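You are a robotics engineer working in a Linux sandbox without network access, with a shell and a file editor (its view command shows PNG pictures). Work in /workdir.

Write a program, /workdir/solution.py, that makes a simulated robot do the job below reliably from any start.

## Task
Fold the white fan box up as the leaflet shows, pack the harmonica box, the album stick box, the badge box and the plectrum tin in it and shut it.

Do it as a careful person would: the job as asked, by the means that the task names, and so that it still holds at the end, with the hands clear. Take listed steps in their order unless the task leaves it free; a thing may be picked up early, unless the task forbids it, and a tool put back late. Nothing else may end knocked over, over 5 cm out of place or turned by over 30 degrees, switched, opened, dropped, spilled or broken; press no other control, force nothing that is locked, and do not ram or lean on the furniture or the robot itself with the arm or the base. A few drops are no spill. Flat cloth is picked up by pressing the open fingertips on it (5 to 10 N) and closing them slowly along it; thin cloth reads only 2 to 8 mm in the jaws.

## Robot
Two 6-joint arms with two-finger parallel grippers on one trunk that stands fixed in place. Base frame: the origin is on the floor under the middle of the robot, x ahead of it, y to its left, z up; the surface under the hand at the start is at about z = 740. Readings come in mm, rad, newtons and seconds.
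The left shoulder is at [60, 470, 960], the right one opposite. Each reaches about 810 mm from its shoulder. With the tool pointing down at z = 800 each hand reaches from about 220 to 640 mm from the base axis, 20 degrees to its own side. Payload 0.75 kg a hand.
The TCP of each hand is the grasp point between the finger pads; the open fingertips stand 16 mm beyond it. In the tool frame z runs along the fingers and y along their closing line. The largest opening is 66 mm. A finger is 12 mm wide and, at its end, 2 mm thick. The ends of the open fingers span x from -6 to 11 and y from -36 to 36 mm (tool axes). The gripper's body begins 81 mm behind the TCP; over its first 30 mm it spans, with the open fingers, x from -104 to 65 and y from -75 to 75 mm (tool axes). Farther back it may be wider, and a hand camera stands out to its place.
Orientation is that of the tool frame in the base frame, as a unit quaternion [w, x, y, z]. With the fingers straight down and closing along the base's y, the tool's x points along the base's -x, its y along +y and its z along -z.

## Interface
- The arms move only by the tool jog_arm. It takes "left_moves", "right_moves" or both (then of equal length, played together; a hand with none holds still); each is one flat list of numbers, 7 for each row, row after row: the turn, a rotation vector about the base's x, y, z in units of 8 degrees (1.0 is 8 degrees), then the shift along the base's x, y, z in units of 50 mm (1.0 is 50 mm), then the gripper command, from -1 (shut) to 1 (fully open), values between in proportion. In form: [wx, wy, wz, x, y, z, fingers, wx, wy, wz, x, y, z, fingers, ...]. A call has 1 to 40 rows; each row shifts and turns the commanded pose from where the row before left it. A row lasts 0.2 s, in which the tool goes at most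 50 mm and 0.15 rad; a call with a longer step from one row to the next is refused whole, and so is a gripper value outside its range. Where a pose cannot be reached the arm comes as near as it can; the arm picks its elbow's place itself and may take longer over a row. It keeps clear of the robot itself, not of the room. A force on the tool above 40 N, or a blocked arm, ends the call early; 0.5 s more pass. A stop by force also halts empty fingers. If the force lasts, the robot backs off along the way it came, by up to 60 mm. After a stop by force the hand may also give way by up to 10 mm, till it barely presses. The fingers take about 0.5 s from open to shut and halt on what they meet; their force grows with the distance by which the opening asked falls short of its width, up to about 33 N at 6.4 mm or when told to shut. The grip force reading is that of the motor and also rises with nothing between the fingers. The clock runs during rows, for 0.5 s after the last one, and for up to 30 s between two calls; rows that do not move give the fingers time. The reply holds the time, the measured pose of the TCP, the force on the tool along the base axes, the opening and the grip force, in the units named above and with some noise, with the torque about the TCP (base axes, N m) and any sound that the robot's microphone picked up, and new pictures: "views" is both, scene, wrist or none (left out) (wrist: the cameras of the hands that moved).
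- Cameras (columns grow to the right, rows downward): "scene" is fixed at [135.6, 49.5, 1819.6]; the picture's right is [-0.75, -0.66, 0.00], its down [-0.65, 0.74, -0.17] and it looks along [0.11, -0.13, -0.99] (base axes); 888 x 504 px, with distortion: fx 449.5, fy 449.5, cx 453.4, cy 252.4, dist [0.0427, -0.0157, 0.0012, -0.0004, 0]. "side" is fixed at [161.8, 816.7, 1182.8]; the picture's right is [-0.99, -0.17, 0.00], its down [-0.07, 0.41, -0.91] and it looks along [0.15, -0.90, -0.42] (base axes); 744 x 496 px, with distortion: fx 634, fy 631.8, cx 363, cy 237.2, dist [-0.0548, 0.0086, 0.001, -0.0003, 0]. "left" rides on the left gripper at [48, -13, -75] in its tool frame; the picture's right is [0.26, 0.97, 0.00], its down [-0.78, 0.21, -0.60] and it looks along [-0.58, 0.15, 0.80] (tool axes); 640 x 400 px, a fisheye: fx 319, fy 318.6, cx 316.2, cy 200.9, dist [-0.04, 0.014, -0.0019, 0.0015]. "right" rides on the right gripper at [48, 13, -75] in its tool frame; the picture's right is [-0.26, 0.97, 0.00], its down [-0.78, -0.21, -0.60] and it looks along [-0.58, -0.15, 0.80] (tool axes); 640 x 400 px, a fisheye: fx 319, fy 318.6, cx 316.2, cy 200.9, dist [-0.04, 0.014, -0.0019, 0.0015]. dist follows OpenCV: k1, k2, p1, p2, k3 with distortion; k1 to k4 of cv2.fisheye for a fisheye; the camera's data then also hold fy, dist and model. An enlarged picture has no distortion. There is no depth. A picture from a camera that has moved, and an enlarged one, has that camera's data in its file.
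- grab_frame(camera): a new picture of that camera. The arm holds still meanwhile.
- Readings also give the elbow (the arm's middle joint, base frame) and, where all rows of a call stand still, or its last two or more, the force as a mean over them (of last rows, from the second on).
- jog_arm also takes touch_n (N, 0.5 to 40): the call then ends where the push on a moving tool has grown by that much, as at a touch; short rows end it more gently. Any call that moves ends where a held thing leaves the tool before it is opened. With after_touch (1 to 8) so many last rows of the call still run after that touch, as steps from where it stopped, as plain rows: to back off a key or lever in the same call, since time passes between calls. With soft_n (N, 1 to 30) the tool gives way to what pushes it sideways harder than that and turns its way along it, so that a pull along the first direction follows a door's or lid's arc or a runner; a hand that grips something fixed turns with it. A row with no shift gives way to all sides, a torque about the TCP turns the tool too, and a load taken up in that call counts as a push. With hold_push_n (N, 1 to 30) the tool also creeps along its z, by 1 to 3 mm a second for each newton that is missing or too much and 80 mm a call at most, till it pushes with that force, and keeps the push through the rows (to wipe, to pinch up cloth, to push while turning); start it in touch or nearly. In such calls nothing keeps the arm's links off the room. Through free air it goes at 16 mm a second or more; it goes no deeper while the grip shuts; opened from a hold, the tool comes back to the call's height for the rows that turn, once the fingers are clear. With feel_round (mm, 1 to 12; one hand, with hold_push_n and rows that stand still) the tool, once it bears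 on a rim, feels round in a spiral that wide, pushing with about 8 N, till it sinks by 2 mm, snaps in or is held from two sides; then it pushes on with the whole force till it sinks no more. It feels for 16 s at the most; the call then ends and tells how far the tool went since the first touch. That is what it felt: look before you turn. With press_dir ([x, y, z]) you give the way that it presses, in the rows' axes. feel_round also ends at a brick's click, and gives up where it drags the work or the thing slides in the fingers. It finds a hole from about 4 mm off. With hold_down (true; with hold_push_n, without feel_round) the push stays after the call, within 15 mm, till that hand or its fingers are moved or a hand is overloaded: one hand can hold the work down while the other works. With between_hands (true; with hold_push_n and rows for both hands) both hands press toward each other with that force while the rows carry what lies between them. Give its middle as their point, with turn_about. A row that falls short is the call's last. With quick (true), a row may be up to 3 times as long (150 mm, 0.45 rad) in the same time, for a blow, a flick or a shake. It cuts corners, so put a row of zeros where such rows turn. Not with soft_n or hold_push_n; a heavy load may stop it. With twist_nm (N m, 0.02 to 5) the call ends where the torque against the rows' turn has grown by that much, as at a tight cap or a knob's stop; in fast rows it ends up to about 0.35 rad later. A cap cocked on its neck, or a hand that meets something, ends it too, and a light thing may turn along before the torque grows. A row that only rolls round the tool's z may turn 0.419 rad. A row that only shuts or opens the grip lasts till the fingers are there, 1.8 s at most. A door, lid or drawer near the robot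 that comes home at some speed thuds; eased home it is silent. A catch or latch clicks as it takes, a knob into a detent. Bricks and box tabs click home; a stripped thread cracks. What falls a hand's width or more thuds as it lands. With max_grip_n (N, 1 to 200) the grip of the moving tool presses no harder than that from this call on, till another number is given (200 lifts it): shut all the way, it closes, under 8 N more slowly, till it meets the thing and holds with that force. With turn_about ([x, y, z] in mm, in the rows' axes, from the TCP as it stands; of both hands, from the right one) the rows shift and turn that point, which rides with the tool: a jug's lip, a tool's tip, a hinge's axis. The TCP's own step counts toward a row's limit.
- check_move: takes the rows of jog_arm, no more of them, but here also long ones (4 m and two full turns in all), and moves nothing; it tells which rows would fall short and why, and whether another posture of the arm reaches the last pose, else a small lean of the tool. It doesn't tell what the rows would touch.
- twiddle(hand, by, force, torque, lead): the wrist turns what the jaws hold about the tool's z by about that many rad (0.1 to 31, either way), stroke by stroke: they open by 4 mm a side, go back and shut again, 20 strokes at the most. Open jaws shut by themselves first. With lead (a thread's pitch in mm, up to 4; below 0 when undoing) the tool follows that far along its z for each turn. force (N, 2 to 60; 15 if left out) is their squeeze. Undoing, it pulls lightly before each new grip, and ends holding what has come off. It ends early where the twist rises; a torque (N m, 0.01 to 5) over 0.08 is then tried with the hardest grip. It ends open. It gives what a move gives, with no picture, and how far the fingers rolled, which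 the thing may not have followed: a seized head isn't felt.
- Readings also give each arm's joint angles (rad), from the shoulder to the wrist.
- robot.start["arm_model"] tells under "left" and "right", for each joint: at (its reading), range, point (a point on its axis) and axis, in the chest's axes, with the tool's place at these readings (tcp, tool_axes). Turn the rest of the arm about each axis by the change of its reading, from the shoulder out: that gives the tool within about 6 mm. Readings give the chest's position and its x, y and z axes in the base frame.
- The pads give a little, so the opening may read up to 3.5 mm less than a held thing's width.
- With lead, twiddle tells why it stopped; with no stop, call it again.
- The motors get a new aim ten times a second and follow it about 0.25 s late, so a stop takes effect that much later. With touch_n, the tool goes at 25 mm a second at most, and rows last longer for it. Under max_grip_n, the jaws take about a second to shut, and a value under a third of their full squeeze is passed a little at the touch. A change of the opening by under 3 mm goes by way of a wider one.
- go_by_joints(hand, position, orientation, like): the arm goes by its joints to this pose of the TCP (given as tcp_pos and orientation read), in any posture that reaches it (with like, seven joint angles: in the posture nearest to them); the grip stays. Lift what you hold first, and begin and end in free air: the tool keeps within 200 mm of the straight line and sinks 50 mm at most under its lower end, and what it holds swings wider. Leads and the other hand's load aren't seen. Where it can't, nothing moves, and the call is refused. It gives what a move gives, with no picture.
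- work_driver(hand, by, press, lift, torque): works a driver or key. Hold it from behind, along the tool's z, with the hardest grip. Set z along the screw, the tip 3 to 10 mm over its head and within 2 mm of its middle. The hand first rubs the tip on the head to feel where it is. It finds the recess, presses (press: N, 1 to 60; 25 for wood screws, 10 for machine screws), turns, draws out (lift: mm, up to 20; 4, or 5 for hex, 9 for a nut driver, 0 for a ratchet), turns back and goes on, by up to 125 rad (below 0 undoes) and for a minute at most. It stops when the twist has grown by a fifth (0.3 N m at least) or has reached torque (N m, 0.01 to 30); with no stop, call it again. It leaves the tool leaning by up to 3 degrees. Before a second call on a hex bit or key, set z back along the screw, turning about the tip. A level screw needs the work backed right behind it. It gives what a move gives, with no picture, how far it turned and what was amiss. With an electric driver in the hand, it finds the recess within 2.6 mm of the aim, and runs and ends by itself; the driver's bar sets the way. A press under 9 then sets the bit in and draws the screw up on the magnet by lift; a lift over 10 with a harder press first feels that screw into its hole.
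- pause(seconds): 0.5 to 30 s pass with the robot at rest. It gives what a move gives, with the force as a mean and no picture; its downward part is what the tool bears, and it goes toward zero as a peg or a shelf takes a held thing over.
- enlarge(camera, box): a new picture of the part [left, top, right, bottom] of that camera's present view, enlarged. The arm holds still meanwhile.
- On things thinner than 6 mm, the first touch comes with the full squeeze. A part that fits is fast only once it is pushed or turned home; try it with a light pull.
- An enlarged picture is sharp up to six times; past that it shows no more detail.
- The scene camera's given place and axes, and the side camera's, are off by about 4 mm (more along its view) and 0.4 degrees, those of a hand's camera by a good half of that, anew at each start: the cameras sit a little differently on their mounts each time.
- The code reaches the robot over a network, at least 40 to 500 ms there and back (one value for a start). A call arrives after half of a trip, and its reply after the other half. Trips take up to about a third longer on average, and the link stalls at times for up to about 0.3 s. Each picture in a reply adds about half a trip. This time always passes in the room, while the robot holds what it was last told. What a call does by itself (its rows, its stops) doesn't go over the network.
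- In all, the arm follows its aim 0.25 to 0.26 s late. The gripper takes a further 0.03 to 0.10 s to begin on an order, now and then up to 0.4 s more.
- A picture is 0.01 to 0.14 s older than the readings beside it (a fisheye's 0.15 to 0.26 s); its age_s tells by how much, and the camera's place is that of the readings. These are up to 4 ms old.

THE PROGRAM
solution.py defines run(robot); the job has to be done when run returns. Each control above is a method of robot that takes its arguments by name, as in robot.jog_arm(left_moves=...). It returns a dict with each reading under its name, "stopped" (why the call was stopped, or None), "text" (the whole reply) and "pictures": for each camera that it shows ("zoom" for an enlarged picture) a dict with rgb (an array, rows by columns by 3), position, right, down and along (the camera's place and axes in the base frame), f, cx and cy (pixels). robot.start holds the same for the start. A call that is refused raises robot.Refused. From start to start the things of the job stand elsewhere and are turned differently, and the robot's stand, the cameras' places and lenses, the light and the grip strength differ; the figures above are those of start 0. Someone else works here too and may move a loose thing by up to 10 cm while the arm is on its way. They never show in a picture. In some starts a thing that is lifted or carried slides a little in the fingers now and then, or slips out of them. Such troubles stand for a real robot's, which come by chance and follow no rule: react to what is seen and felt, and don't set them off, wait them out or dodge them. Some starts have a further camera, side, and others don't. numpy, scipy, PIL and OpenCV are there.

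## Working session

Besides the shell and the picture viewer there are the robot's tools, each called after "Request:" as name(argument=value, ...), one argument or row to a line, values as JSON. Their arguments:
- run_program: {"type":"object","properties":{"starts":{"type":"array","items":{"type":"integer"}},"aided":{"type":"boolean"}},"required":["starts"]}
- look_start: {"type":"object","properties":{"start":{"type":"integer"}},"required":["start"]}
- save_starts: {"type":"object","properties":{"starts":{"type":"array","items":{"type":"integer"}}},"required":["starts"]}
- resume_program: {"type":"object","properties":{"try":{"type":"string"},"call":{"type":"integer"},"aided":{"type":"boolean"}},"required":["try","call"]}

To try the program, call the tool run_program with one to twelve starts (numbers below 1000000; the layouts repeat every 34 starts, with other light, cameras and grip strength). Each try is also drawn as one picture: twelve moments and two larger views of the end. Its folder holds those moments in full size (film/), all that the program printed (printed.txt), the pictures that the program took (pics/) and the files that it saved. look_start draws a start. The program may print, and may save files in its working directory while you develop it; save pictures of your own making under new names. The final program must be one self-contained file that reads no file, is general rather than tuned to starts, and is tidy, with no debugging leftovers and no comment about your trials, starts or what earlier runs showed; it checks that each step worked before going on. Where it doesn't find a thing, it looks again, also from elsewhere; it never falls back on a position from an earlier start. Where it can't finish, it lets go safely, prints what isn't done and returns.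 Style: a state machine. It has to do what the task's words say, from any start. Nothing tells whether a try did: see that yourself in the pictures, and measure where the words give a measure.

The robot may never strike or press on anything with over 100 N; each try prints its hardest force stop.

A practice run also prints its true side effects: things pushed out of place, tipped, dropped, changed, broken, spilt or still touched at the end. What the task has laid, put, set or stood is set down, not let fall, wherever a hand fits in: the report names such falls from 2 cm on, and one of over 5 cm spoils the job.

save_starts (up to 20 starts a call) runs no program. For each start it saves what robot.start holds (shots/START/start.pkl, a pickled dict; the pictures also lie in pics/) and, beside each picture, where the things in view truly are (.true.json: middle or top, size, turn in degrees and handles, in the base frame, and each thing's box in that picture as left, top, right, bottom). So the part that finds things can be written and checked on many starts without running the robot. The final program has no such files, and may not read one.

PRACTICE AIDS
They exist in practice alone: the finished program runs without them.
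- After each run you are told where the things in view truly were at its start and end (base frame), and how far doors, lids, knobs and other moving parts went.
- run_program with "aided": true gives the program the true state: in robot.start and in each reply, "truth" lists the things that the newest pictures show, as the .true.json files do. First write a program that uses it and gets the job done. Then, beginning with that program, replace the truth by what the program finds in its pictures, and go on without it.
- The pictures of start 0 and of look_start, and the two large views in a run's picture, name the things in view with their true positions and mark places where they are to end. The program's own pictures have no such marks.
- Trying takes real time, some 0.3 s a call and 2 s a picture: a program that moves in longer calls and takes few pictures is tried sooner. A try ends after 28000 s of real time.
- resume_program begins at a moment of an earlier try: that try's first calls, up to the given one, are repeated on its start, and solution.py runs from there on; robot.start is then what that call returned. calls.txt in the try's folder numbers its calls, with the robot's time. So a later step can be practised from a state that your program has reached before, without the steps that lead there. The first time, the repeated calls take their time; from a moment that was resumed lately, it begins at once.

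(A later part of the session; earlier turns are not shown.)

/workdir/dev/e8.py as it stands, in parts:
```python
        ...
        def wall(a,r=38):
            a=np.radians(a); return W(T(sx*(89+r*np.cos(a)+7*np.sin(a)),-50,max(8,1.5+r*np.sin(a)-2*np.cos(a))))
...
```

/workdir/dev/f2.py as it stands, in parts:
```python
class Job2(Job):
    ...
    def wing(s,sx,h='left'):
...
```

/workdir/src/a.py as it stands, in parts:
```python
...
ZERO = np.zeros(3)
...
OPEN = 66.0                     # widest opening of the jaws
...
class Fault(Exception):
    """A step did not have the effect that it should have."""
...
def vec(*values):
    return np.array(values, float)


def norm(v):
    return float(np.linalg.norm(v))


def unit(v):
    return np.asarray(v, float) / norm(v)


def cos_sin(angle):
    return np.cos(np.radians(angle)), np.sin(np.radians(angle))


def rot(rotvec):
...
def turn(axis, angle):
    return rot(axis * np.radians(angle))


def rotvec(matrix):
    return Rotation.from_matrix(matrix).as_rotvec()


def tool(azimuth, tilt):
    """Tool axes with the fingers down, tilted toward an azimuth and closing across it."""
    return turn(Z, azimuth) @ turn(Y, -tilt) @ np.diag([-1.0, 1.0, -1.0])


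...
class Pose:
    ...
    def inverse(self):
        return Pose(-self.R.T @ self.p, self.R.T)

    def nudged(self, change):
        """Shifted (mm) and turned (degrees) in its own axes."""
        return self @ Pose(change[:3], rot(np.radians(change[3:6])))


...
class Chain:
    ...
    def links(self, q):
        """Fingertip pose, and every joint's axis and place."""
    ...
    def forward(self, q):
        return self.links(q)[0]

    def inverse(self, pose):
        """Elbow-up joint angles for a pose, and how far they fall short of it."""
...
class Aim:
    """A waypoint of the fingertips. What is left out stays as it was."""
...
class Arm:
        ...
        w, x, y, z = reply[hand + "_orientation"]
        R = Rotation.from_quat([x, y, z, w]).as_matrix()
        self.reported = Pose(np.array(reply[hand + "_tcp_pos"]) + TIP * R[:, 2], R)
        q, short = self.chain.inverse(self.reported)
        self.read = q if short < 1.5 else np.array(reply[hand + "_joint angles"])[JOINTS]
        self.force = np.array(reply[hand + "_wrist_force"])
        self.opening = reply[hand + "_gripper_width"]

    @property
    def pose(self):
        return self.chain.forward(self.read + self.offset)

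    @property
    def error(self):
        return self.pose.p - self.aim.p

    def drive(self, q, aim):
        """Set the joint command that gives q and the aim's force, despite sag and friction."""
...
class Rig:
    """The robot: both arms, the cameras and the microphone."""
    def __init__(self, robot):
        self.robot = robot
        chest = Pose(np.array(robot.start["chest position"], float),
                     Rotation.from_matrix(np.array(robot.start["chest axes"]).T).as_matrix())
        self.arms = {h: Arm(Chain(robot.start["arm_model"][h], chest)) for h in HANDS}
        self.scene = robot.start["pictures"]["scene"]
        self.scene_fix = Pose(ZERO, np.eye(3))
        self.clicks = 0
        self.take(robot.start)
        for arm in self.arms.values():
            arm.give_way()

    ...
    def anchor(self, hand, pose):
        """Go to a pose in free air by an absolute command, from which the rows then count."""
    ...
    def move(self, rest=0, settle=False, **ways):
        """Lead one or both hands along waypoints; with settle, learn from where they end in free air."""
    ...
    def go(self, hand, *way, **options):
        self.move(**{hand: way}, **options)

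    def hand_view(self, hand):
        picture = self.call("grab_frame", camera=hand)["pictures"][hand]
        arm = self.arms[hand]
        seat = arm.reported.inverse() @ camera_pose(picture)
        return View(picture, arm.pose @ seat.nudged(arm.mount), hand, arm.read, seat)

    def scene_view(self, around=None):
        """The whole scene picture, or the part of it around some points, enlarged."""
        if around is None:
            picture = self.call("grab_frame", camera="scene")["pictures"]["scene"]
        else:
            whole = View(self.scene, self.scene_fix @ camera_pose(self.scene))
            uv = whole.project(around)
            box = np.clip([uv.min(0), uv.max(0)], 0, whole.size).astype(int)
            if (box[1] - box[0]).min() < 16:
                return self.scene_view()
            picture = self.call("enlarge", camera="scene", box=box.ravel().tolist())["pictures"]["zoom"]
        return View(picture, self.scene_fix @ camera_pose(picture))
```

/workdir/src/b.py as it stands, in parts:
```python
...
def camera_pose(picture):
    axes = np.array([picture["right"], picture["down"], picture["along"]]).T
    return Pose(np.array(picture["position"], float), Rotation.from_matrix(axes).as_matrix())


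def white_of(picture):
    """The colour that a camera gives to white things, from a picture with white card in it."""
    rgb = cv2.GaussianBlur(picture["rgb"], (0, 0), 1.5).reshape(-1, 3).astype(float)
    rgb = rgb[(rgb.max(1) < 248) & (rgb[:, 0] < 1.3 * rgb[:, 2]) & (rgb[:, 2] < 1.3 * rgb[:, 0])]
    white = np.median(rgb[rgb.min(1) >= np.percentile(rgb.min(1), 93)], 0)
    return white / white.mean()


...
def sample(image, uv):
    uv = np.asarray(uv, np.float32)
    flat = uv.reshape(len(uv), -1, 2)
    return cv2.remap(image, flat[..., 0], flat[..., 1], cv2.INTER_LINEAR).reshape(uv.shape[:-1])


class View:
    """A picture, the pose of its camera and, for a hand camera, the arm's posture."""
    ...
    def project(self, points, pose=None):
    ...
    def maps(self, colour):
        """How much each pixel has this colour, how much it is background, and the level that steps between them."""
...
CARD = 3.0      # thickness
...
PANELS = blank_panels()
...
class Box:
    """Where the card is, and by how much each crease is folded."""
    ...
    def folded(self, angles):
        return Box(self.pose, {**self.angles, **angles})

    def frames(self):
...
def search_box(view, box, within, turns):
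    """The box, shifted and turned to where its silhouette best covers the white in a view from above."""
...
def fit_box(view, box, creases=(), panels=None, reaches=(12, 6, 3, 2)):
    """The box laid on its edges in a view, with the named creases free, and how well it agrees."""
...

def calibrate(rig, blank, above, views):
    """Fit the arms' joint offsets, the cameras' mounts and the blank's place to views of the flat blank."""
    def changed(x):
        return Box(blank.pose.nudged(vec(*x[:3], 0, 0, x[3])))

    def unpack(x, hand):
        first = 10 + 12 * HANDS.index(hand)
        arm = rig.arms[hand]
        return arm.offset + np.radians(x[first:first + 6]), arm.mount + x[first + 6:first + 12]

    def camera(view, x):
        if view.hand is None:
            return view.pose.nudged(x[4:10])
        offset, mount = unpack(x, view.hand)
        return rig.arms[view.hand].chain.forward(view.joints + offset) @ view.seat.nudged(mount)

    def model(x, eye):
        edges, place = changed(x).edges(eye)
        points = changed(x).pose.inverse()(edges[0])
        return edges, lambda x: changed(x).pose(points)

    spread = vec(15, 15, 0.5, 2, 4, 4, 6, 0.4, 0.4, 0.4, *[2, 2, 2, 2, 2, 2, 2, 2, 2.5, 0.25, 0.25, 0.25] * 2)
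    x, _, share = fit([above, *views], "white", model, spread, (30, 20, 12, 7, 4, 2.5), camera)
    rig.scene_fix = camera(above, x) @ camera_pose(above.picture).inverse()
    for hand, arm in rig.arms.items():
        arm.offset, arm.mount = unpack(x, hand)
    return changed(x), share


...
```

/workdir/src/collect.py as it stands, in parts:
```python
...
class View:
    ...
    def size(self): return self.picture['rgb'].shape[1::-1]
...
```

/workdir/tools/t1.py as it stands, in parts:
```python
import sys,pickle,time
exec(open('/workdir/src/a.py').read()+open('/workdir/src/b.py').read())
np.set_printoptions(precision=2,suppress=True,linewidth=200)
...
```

```bash
cd /workdir
python3 - <<'E'
s=open('src/a.py').read()
s=s.replace('''        self.scene_fix = Pose(ZERO, np.eye(3))
''','''        self.scene_fix = Pose(ZERO, np.eye(3))
        self.white = {"scene": white_of(self.scene)}
''')
s=s.replace('''        return View(picture, arm.pose @ seat.nudged(arm.mount), hand, arm.read, seat)''','''        white = self.white.setdefault(hand, white_of(picture))
        return View(picture, arm.pose @ seat.nudged(arm.mount), white, hand, arm.read, seat)''')
s=s.replace("whole = View(self.scene, self.scene_fix @ camera_pose(self.scene))","whole = View(self.scene, self.scene_fix @ camera_pose(self.scene), None)")
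s=s.replace("return View(picture, self.scene_fix @ camera_pose(picture))",'return View(picture, self.scene_fix @ camera_pose(picture), self.white["scene"])')
s=s.replace('''    @property
    def error(self):''','''    def cost(self, pose):
        """How awkward a pose is for the arm; 10 or more when it is out of reach."""
        q, short = self.chain.inverse(pose)
        stretch = norm(self.chain.links(q)[2][4] - self.chain.points[1])
        return (10 * short + abs(q[3]) + 0.5 * abs(q[5]) + 4 * max(0, 0.6 - q[4]) + 4 * max(0, q[4] - 1.9)
                + max(0, stretch - 570) / 5)

    @property
    def error(self):''')
open('src/a.py','w').write(s)
s=open('src/b.py').read()
s=s.replace('''def calibrate(rig''','''def white_share(view, box, angles):
    """How much white shows where the box would reach beyond its silhouette if it had these angles."""
    def silhouette(box):
        mask = np.zeros(view.size[::-1], np.uint8)
        for name, frame in box.frames().items():
            cv2.fillPoly(mask, [view.project(frame(np.insert(PANELS[name].outline, 2, CARD, 1))).astype(np.int32)], 1)
        return mask

    margin = int(8 * view.picture["f"] / norm(box.pose.p - view.pose.p)) + 1
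    beyond = silhouette(box.folded(angles)) > cv2.dilate(silhouette(box), np.ones((margin, margin), np.uint8))
    white, background, _ = (m[beyond].sum() for m in view.maps("white"))
    return white / (white + background + 0.05 * beyond.sum() + 20)


def board_far_edge(view, blank):
    """The X, in the frame of the blank where it first lay, at which the brown board gives way to the table."""
    xs, ys = np.arange(130.0, 215), np.r_[-330:-220:4, 270:450:4]
    uv = view.project(blank.pose(np.stack([*np.meshgrid(xs, ys, indexing="ij"), np.zeros((len(xs), len(ys)))], -1)))
    red = sample(view.picture["rgb"][..., 0].astype(np.float32), uv)
    return xs[4:-4][np.median(red[8:] - red[:-8], axis=1).argmax()]


def calibrate(rig''')
open('src/b.py','w').write(s)
E
cat > src/c.py <<'E'


# ---------------------------------------------------------------- the bench

BOARD_TOP = 749.0
BOARD_DEPTH = 330.0
SITE = vec(408, -90, BOARD_TOP)     # where both hands reach all of the box
STAND_FRONT = 187.0                 # the grippers have to stay ahead of the robot's stand
REST = {"left": Pose(vec(80, 230, 960), tool(-85, 0)), "right": Pose(vec(80, -230, 960), tool(85, 0))}
HOLDS = {"left": ((0, 35, 0), tool(-90, 40)), "right": ((0, -30, 0), tool(90, 35))}


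class Bench:
    """What is known of the box and the board, and the moves that every step uses."""

    def __init__(self, robot):
        self.rig = Rig(robot)
        self.arms = self.rig.arms
        self.box = None
        self.view = None            # the latest look at the box
        self.far_edge = None        # of the board, in base x
        self.locked = set()         # creases that no longer spring back
        self.resting = set()
        self.holder = None          # the hand that presses the card on the board

    def at(self, p, R, opening, by=None, force=ZERO, speed=None, firm=None, swing=False):
        """An aim in the box frame; with by, p is the inner face of the finger that pushes that way."""
        p, frame = np.asarray(p, float), self.box.pose
        if by is not None:
            p = p + R[:, 1] * np.sign(R[:, 1] @ by) * opening / 2
        return Aim(frame(p), frame.R @ R, opening, frame.R @ force, speed,
                   None if firm is None else frame.R @ firm, swing)

    def where(self, hand, by=None):
        """Where the fingertips, or the one that pushes along by, are in the box frame."""
        arm = self.arms[hand]
        pose = self.box.pose.inverse() @ arm.pose
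        return pose.p if by is None else pose.p - pose.R[:, 1] * np.sign(pose.R[:, 1] @ by) * arm.opening / 2

    def lag(self, hand, direction):
        """How far the hand is short of its aim along a direction of the box frame."""
        return -self.arms[hand].error @ self.box.pose.R @ direction

    def raised(self, hand, height):
        p = self.arms[hand].aim.p
        return Aim(vec(p[0], p[1], max(p[2], BOARD_TOP + height)), force=ZERO, speed=25)

    def approach(self, hand, aim, height=110):
        """The way over the top to an aim in free air."""
        self.resting.discard(hand)
        if self.holder == hand:
            self.holder = None
        above = vec(aim.p[0], aim.p[1], max(aim.p[2], BOARD_TOP + height))
        return [Aim(force=ZERO), self.raised(hand, height), Aim(above, aim.R, aim.opening, ZERO, 40, swing=True),
                replace(aim, speed=aim.speed or 25)]

    def retire(self, *hands, height=130):
        for hand in hands:
            if hand not in self.resting:
                if self.holder == hand:
                    self.holder = None
                self.rig.go(hand, Aim(force=ZERO), self.raised(hand, height))
                self.rig.anchor(hand, REST[hand])
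                self.resting.add(hand)

    def look(self, expected=None):
        """Find the box anew from above, taking it to be folded as known or as now expected."""
        box = self.box.folded(expected or {})
        creases = [name for name, angle in box.angles.items() if angle and name not in self.locked]
        for margin in (45, 170):
            corners = box.corners()
            self.view = self.rig.scene_view(np.vstack([corners + margin * way for way in (X, -X, Y, -Y)]))
            guesses = box, search_box(self.view, box, margin, range(-margin // 6, margin // 6 + 1, 3))
            found, count, share = max((fit_box(self.view, guess, creases) for guess in guesses), key=lambda f: f[1])
            if count >= 50 and share >= 0.45:
                self.box = found
                return
        raise Fault("the box is not to be seen")

    def is_folded(self, crease, angle):
        """Whether a panel has left its flat place; if so it is taken to stand at about that angle."""
        return white_share(self.view, self.box.folded({crease: angle}), {crease: 0}) < 0.45

    def hold(self, hand, spot=None, R=None, opening=50, height=110):
        """Press the card on the board with both fingertips."""
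        if spot is None:
            spot, R = HOLDS[hand]
        p = vec(*spot) + Z * (CARD + 5.5 * abs(R[2, 0]))
        self.rig.go(hand, *self.approach(hand, self.at(p + 9 * Z, R, opening), height), settle=True)
        self.rig.go(hand, self.at(p, R, opening, speed=5), self.at(p, R, opening, force=-28 * Z))
        if abs(self.where(hand)[2] - p[2]) > 7:
            raise Fault(f"the {hand} hand did not come down on the card")
        self.holder = hand

    def bring(self, x, y, yaw=0.0):
        """Slide the card under the holding hand until the box frame lies there."""
        goal, arm = Pose(vec(x, y, BOARD_TOP), turn(Z, yaw)), self.arms[self.holder]
        for _ in range(5):
            change = goal @ self.box.pose.inverse()
            way = goal.p - self.box.pose.p
            if abs(way[0]) < 3 and abs(way[1]) < 6 and abs(rotvec(change.R)[2]) < np.radians(1.5):
                return
            end = change @ arm.pose
            end.p[2], drag = arm.aim.p[2], 5 * unit(way) - 12 * Z
            R = rot(Z * rotvec(end.R @ arm.aim.R.T)[2]) @ arm.aim.R
            self.rig.go(self.holder, Aim(force=drag), Aim(end.p, R, speed=8), Aim(force=-28 * Z))
            self.box = Box(Pose(goal.p, goal.R), self.box.angles)
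            self.look()
        raise Fault("the card does not slide to where the hands reach it")

    def crowding(self, hand, aim):
        """How much farther from the robot an aim must be for the gripper to clear the stand."""
        arm = self.arms[hand]
        sent = arm.chain.forward(arm.chain.inverse(aim)[0] - arm.offset)
        return STAND_FRONT - sent([(x, y, -97) for x in (-20, 20) for y in (-75, 75)])[:, 0].min()


# ---------------------------------------------------------------- folding

def poker(inward, R, lean=14, yaw=8):
    """Tool axes near R whose rear finger leans out and leads with its low corner, to catch an edge."""
    z = R[:, 2] / abs(R[2, 2])
    z = unit(z - inward * (z @ inward) + inward * np.tan(np.radians(lean)))
    back = (inward * (z @ inward) - z) * [1, 1, 0]
    y = turn(Z, yaw * np.sign(np.cross(back, inward)[2])) @ inward * np.sign(R[:, 1] @ inward)
    x = unit(np.cross(turn(np.cross(y, Z) * np.sign(y @ inward), lean) @ y, z))
    return np.array([x, np.cross(z, x), z]).T


class Folder(Bench):
    """The folds. Card springs back, so each crease is bent past where it should stay."""

    def touch_edge(self, hand, edge, inward, R):
        """Slide one fingertip along the board against a cut edge; returns where it is."""
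        edge = edge + 5.5 * R[:, 0] * np.sign(R[2, 0])

        def at(depth, force=ZERO, z=0, **more):
            return self.at(edge + depth * inward + z * Z, R, OPEN, inward, force, **more)

        self.rig.go(hand, at(-7, z=5, speed=25), settle=True)
        self.rig.go(hand, at(-7, speed=5), at(-7, -8 * Z), at(-7, 4 * inward - 8 * Z),
                    at(1, 4 * inward - 8 * Z, speed=4), at(1, 10 * inward - 8 * Z, firm=inward))
        return self.where(hand, inward)

    def arc(self, start, inward, R, length, angles, push, lift):
        """Carry an edge round its crease by pushing it toward the crease."""
        way = [self.at(start, R, OPEN, inward, push * inward - Z, firm=inward)]
        for a in angles:
            c, n = cos_sin(a)
            force = push * (inward * c - Z * n) + lift * (0.43 * a + 6.8) / 12 * (inward * n + Z * c)
            way.append(self.at(start + length * (inward * (1 - c) + Z * n), R, OPEN, inward, force, 8, inward))
        return way

    def lift_edge(self, hand, edge, inward, R, length, lift, top):
        """Get a fingertip under a panel that lies flat, and raise it. A first small lift leaves the gap."""
        edge = vec(*edge)
        way = self.approach(hand, self.at(edge - 7 * inward + 25 * Z, R, OPEN, inward))
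        self.rig.move(**{hand: way, self.holder: [Aim(force=-32 * Z - 4 * self.box.pose.R @ inward)]})
        for _ in range(4):
            start = self.touch_edge(hand, edge, inward, R)
            self.rig.go(hand, *self.arc(start, inward, R, length, [np.degrees(7 / length)], 10, lift),
                        self.at(start + 4.5 * Z, R, OPEN, inward, 5 * inward, 3),
                        self.at(start + 4.5 * Z - 5 * inward, R, OPEN, inward, speed=3))
            start = self.touch_edge(hand, edge, inward, R)
            self.rig.go(hand, *self.arc(start, inward, R, length, np.arange(10, top + 1, 10), 9, lift))
            if self.lag(hand, inward) > -5:
                return start
            self.rig.go(hand, self.at(edge - 7 * inward + 40 * Z, R, OPEN, inward))
        raise Fault("the fingertip does not get under the edge")

    def fold_side(self, s):
        inward = -s * X
        R = poker(inward, tool(90, 17))
        self.lift_edge("right", (s * 139.4, -42, 0), inward, R, 51, 2.3, 40)
        way = []
        for a in range(60, 136, 15):
            c, n = cos_sin(a)
            x, z = (51 * c, min(51 * n - 4, 38)) if a < 90 else (38 * c, 3 + 38 * n - c * (a - 90) / 20)
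            way.append(self.at((s * (89 + x + 1.5 * n), -40, z), R, OPEN, inward, 4.6 * (inward * n + Z * c), 14))
        self.rig.go("right", *way, *[self.at((s * x, -40, z), R, OPEN, inward, speed=20)
                                     for x, z in ((55, 25), (80, 50), (85, 80))])

    def fold_ear(self, hand, s, end):
        """Sweep an ear round, at the front (end -1) or the back (end 1) of a side wall."""
        inward = -s * X

        def at(a, z, speed):
            c, n = cos_sin(a)
            R = turn(np.cross(inward, Z), np.interp(a, [20, 130], [4, -8])) @ tool(-end * 90, 28)
            return self.at(vec(s * (94 - 42 * n), end * (68.5 + 42 * c), z) + 6 * R[:, 0], R, 36, inward, speed=speed)

        self.rig.go(hand, *self.approach(hand, at(-38, 25, 22), 85), settle=True)
        self.rig.go(hand, *[at(a, np.interp(a, [20, 135], [25, 17]), 14) for a in range(-15, 136, 15)],
                    *[at(a, 17, 16) for a in range(115, 20, -22)], at(20, 22, 16), at(20, 80, 16))

    def fold_front(self):
        """Bend the top crease of the front wall while that still lies low, then raise the wall."""
        x = self.lift_edge("right", (0, -178.2, 0), Y, poker(Y, tool(0, 10)), 56, 1.5, 30)[0]

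        def at(y, z, push, lean, lift=0, speed=8):
            return self.at((x, y, z), poker(Y, tool(0, 10), lean), OPEN, Y, push * Y + lift * Z, speed)

        self.rig.go("right", at(-167, 44, 4, 11, 1), at(-158, 54, 5, 6), at(-142, 63, 4, 2, -1),
                    at(-120, 67, 4, 0, -1), at(-98, 62, 4, 0, -1))
        self.rig.go("right", at(-120, 63, 0, 2, speed=14), at(-150, 52, 0, 10, speed=14), at(-175, 36, 0, 20, speed=14),
                    at(-165, 20, 0, 24, speed=14), at(-145, 5, 0, 24, speed=14), at(-138, 1, 0, 24, -3),
                    at(-114, 1, 5, 24, -2, 5))
        self.rig.go("right", *[at(-71 - 42 * c - 1.5 * n, 1 + 42 * n, 2.5 * n, 24 - a / 9, 2.5 * c)
                               for a in (20, 45, 70, 88) for c, n in [cos_sin(a)]])
        self.rig.go("right", at(-100, 30, 0, 14), at(-135, 25, 0, 14), at(-165, 35, 0, 14, speed=30),
                    at(-185, 46, 0, 14, speed=30))

    def jaws(self, outer, inner, press=0, speed=None):
        """The right hand across the front wall, with its fingertips at these (Y, Z)."""
        span = np.subtract(inner, outer)
        R = rot(X * np.arctan2(span[1], span[0])) @ tool(0, 6)
        return self.at((0, *np.add(outer, inner) / 2), R, min(OPEN, norm(span)), force=-press * Z, speed=speed)

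    def at_side(self, s, x, z, opening, speed=None):
        """The left hand astride a side wall, leaning so that shutting it sets the wall upright."""
        return self.at((s * x, 25, z), turn(Y, -15 * s) @ tool(-90, 35), opening, s * X, speed=speed)

    def clamp_side(self, s):
        self.rig.go("left", *self.approach("left", self.at_side(s, 78, 30, 62, 22), 85), self.at_side(s, 84, 11, 56, 8),
                    settle=True)
        self.rig.go("left", *[self.at_side(s, 86, 11, opening) for opening in np.linspace(52, 15, 8)], rest=2)

    def unclamp_side(self, s):
        self.rig.go("left", *[self.at_side(s, x, 11, opening) for x, opening in
                              zip(np.linspace(84, 78, 6), np.linspace(22, 60, 6))], self.at_side(s, 74, 85, 62, 25))

    def roll_front(self):
        """Roll the inner wall over the ears while the left hand keeps the side walls upright."""
        jaws = self.jaws
        self.rig.go("right", jaws((-185, 56), (-140, 120)), jaws((-190, 80), (-159, 110)), jaws((-181, 40), (-150, 70)),
                    settle=True)
        self.rig.go("right", jaws((-121, 44), (-90, 74), speed=10), jaws((-95, 44), (-65, 74), speed=10),
                    jaws((-78, 36), (-44, 72), speed=8))
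        self.clamp_side(1)
        self.unclamp_side(1)
        self.clamp_side(-1)
        self.look({"front": 80, "top": 60, ("front ear", 1): 90, ("front ear", -1): 90, ("side", 1): 80, ("side", -1): 85})
        self.rig.go("right", *[jaws(outer, inner, press, 8) for outer, inner, press in (
            ((-75, 32), (-32, 66), 1), ((-74, 30), (-26, 54), 2), ((-74, 26), (-29, 38), 3), ((-74, 24), (-39, 26), 3),
            ((-74, 20), (-50, 19), 3), ((-73, 18), (-58, 17), 3), ((-72, 17), (-63, 17), 3))])
        self.rig.go("right", jaws((-69.5, 20), (-65.5, 20), 3), jaws((-69.5, 20), (-65.5, 20), 18), rest=3)
        thickness = self.arms["right"].opening
        self.rig.go("right", jaws((-69.5, 20), (-65.5, 20)), jaws((-80, 24), (-52, 24)), jaws((-80, 70), (-52, 70)))
        self.unclamp_side(-1)
        return thickness

    def press_front(self):
        """Press on top of the front wall, so that its tabs snap into their slots."""
        R = tool(90, 0)
        self.rig.go("right", *self.approach("right", self.at((0, -67, 63), R, OPEN), 80), settle=True)
        self.rig.go("right", *[self.at((0, -67, 53), R, OPEN, force=-f * Z, speed=4) for f in (5, 12, 20, 30)], rest=3)
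        height = self.where("right")[2]
        self.rig.go("right", self.at((0, -67, 53), R, OPEN), self.at((0, -67, 80), R, OPEN))
        return height

    def grip_front(self):
        R = turn(X, -1.5) @ tool(0, 6)
        self.rig.go("right", *self.approach("right", self.at((0, -67.5, 22), R, 40, speed=20), 80), settle=True)
        self.rig.go("right", *[self.at((0, -67.5, 20), R, opening) for opening in (30, 20, 12, 6, 3)],
                    Aim(force=-6 * Z), rest=2)
        if not 5 < self.arms["right"].opening < 13:
            raise Fault("the right hand does not have the front wall")

    def free_front(self):
        self.rig.go("right", Aim(force=ZERO), Aim(opening=10), Aim(opening=20), Aim(opening=40), self.raised("right", 90))

    def tuck_back_ear(self, s):
        """Bend a back ear nearly flat against its side wall, so that it stays square."""
        R = turn(Y, -s * (14 if s > 0 else 3)) @ tool(-90, 32)

        def at(x, y, speed, push=0, z=16):
            return self.at((s * x, y, z), R, 44, s * X, push * s * X, speed)

        self.rig.go("left", *self.approach("left", at(58, 135, 22), 85), settle=True)
        self.rig.go("left", at(58, 70, 14), at(60, 46, 12), at(72, 35, 6), at(86, 32, 4, 4), rest=1)
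        self.rig.go("left", at(72, 35, 4), at(60, 46, 6), at(56, 62, 6), at(56, 100, 14), at(56, 110, 33, z=85))

    def fold_wing(self, s):
        inward = -s * X
        self.lift_edge("left", (s * 127, 205, 0), inward, poker(inward, tool(-90, 17)), 42.5, 2.6, 40)
        way = []
        for a in range(60, 181, 15):
            c, n = cos_sin(a)
            R = poker(inward, tool(-90, np.interp(a, [60, 120], [17, 32])))
            x, z = ((42.5 * c, min(42.5 * n - 4, 30)) if a < 90
                    else (30 * c, 1.5 + 30 * n - c * (a - 90) / 20 + 5 * abs(R[2, 0])))
            way.append(self.at((s * (84.5 + x + 1.5 * n), 203, z), R, OPEN, inward, 5 * (inward * n + Z * c), 12))
        self.rig.go("left", *way, *[self.at((s * x, 203, z), R, OPEN, inward, speed=speed) for x, z, speed in (
            (56, 20, 5), (66, 32, 6), (80, 36, 6), (98, 36, 8), (100, 80, 20))])

    def raise_by_wing(self):
        """Start the back wall's crease by lifting the lid at its near wing."""
        def at(a, opening, dz=0, speed=14):
            R = turn(X, a)
            return self.at(vec(-84.5, 72, 1.5 + dz) + R @ vec(0, 118 + a / 25, 16), R @ tool(-90, 40), opening, speed=speed)

        self.rig.go("left", *self.approach("left", at(0, 40, speed=20), 90), settle=True)
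        self.rig.go("left", at(0, 20), at(0, 8), at(0, 0), rest=2)
        if self.arms["left"].opening < 0.8:
            raise Fault("the left hand does not have the wing")
        self.rig.go("left", *[at(a, 0) for a in (10, 20, 30, 40, 52, 40, 30, 18)], at(18, 10), at(18, 40), at(18, 40, 80, 25))

    def fold_back_and_flap(self):
        """Stand the back wall up from under the lid's end, then take the flap and fold it on the way down."""
        def under(y, z, lean=35, speed=16):
            return self.at((0, y, z), turn(X, -lean) @ tool(0, 0), OPEN, -Y, speed=speed)

        def behind(a, lean=35):
            c, n = cos_sin(a)
            return under(72 + 199 * c + 2 * n, 199 * n - 2 * c, lean)

        def on_flap(a, flap, opening):
            (c, n), R = cos_sin(a), turn(X, flap - 90) @ tool(0, 0)
            return self.at(vec(0, 72 + 185 * c, 1.5 + 185 * n) - 14 * R[:, 2], R, opening, speed=16)

        self.rig.go("left", *self.approach("left", under(308, 25, speed=25), 130), settle=True)
        self.rig.go("left", under(306, 6, speed=8), under(272, 6, speed=10), *map(behind, (12, 24, 36, 48, 60, 70)),
                    behind(80, 37), behind(92, 40))
        self.rig.go("left", behind(80, 37), behind(68), behind(54, 34), on_flap(56, 57, 40), on_flap(56, 57, 20),
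                    on_flap(56, 57, 0), rest=3)
        if self.arms["left"].opening < 0.8:
            self.rig.go("left", Aim(opening=OPEN))
            raise Fault("the left hand does not have the flap")
        self.rig.go("left", *[on_flap(a, np.interp(a, [8, 56], [110, 57]), 0) for a in (45, 35, 25, 16, 8)],
                    on_flap(10, 100, 0), on_flap(13, 92, 0), on_flap(14, 85, 20), on_flap(15, 80, OPEN),
                    self.at((0, 270, 150), tool(0, 0), OPEN))

    def shut_lid(self):
        """The left hand brings the lid over; the right backs the tray and then steers the flap inside."""
        pusher = tool(90, 45)

        def left(y, z, lean=45, opening=0, speed=16, force=ZERO):
            return self.at((0, y, z), turn(X, -lean) @ tool(0, 0), opening, Y, force, speed)

        def behind(a, r):
            c, n = cos_sin(a)
            return left(72 + r * c + 3 * n, r * n - 3 * c)

        def on_lid(a, lean, r=56, opening=64, speed=8, press=0):
            c, n = cos_sin(a)
            return left(72 - r * c + 3 * n, 52.5 + r * n + 3 * c, lean, opening, speed, -press * (Z + 0.7 * Y))

        def right(y, z, speed=8, force=ZERO):
            return self.at(vec(0, y, z) + 5.5 * pusher[:, 0], pusher, 50, force=force, speed=speed)

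        def on_flap(a, push):
            (c, n), (fc, fn) = cos_sin(27), cos_sin(a)
            return right(74 - 133 * c + 27 * fc + 1.5 * fn, 52.5 + 133 * n + 27 * fn - 1.5 * fc, 10, push * vec(0, -fn, fc))

        self.rig.move(left=self.approach("left", left(305, 30, speed=25), 150),
                      right=self.approach("right", right(-85, 48, 15), 100), settle=True)
        self.rig.move(left=[left(300, 8, speed=8), left(255, 8, speed=10), behind(14, 172)], right=[right(-73.5, 48, 4)])
        self.rig.go("left", *[behind(a, r) for a, r in ((30, 172), (45, 172), (60, 170), (70, 155), (80, 125), (88, 105))],
                    on_lid(82, 46, 50, 0), on_lid(75, 46, 50, 0), on_lid(65, 46, 54, 30), on_lid(55, 46, 58, 58),
                    on_lid(45, 45, speed=6), on_lid(35, 40, speed=6), on_lid(27, 36, speed=4, press=3))
        self.rig.go("right", right(-85, 48, 4), right(-120, 60, 15), right(-125, 130, 20),
                    on_flap(170, 0), on_flap(195, 0), on_flap(220, 2), on_flap(240, 4), on_flap(260, 5))
        self.rig.move(left=[on_lid(20, 31, speed=3, press=3)], right=[right(-53, 74, force=6 * Y)])
        self.rig.move(left=[on_lid(12, 26, speed=3, press=3)], right=[right(-54, 68, force=6 * Y)])
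        self.rig.go("right", right(-66, 70, 4), right(-90, 80))
        self.rig.go("left", on_lid(6, 22, opening=61, speed=3, press=3))
        self.rig.go("left", on_lid(6, 22, opening=61), left(22, 66, 20, OPEN, 4), left(24, 100, 20, OPEN, 10))

    def press_lid(self):
        """Press the lid flush, with the fingertips half on the front wall; returns how high they came to rest."""
        R = tool(90, 0)
        self.rig.go("right", *self.approach("right", self.at((0, -62, 80), R, OPEN), 110), settle=True)
        self.rig.go("right", self.at((0, -62, 54), R, OPEN, speed=5), Aim(force=-12 * Z), rest=2)
        height = self.where("right")[2]
        self.rig.go("right", Aim(force=ZERO), self.at((0, -62, 75), R, OPEN, speed=5))
        return height
E
```

```text
(no output)
```

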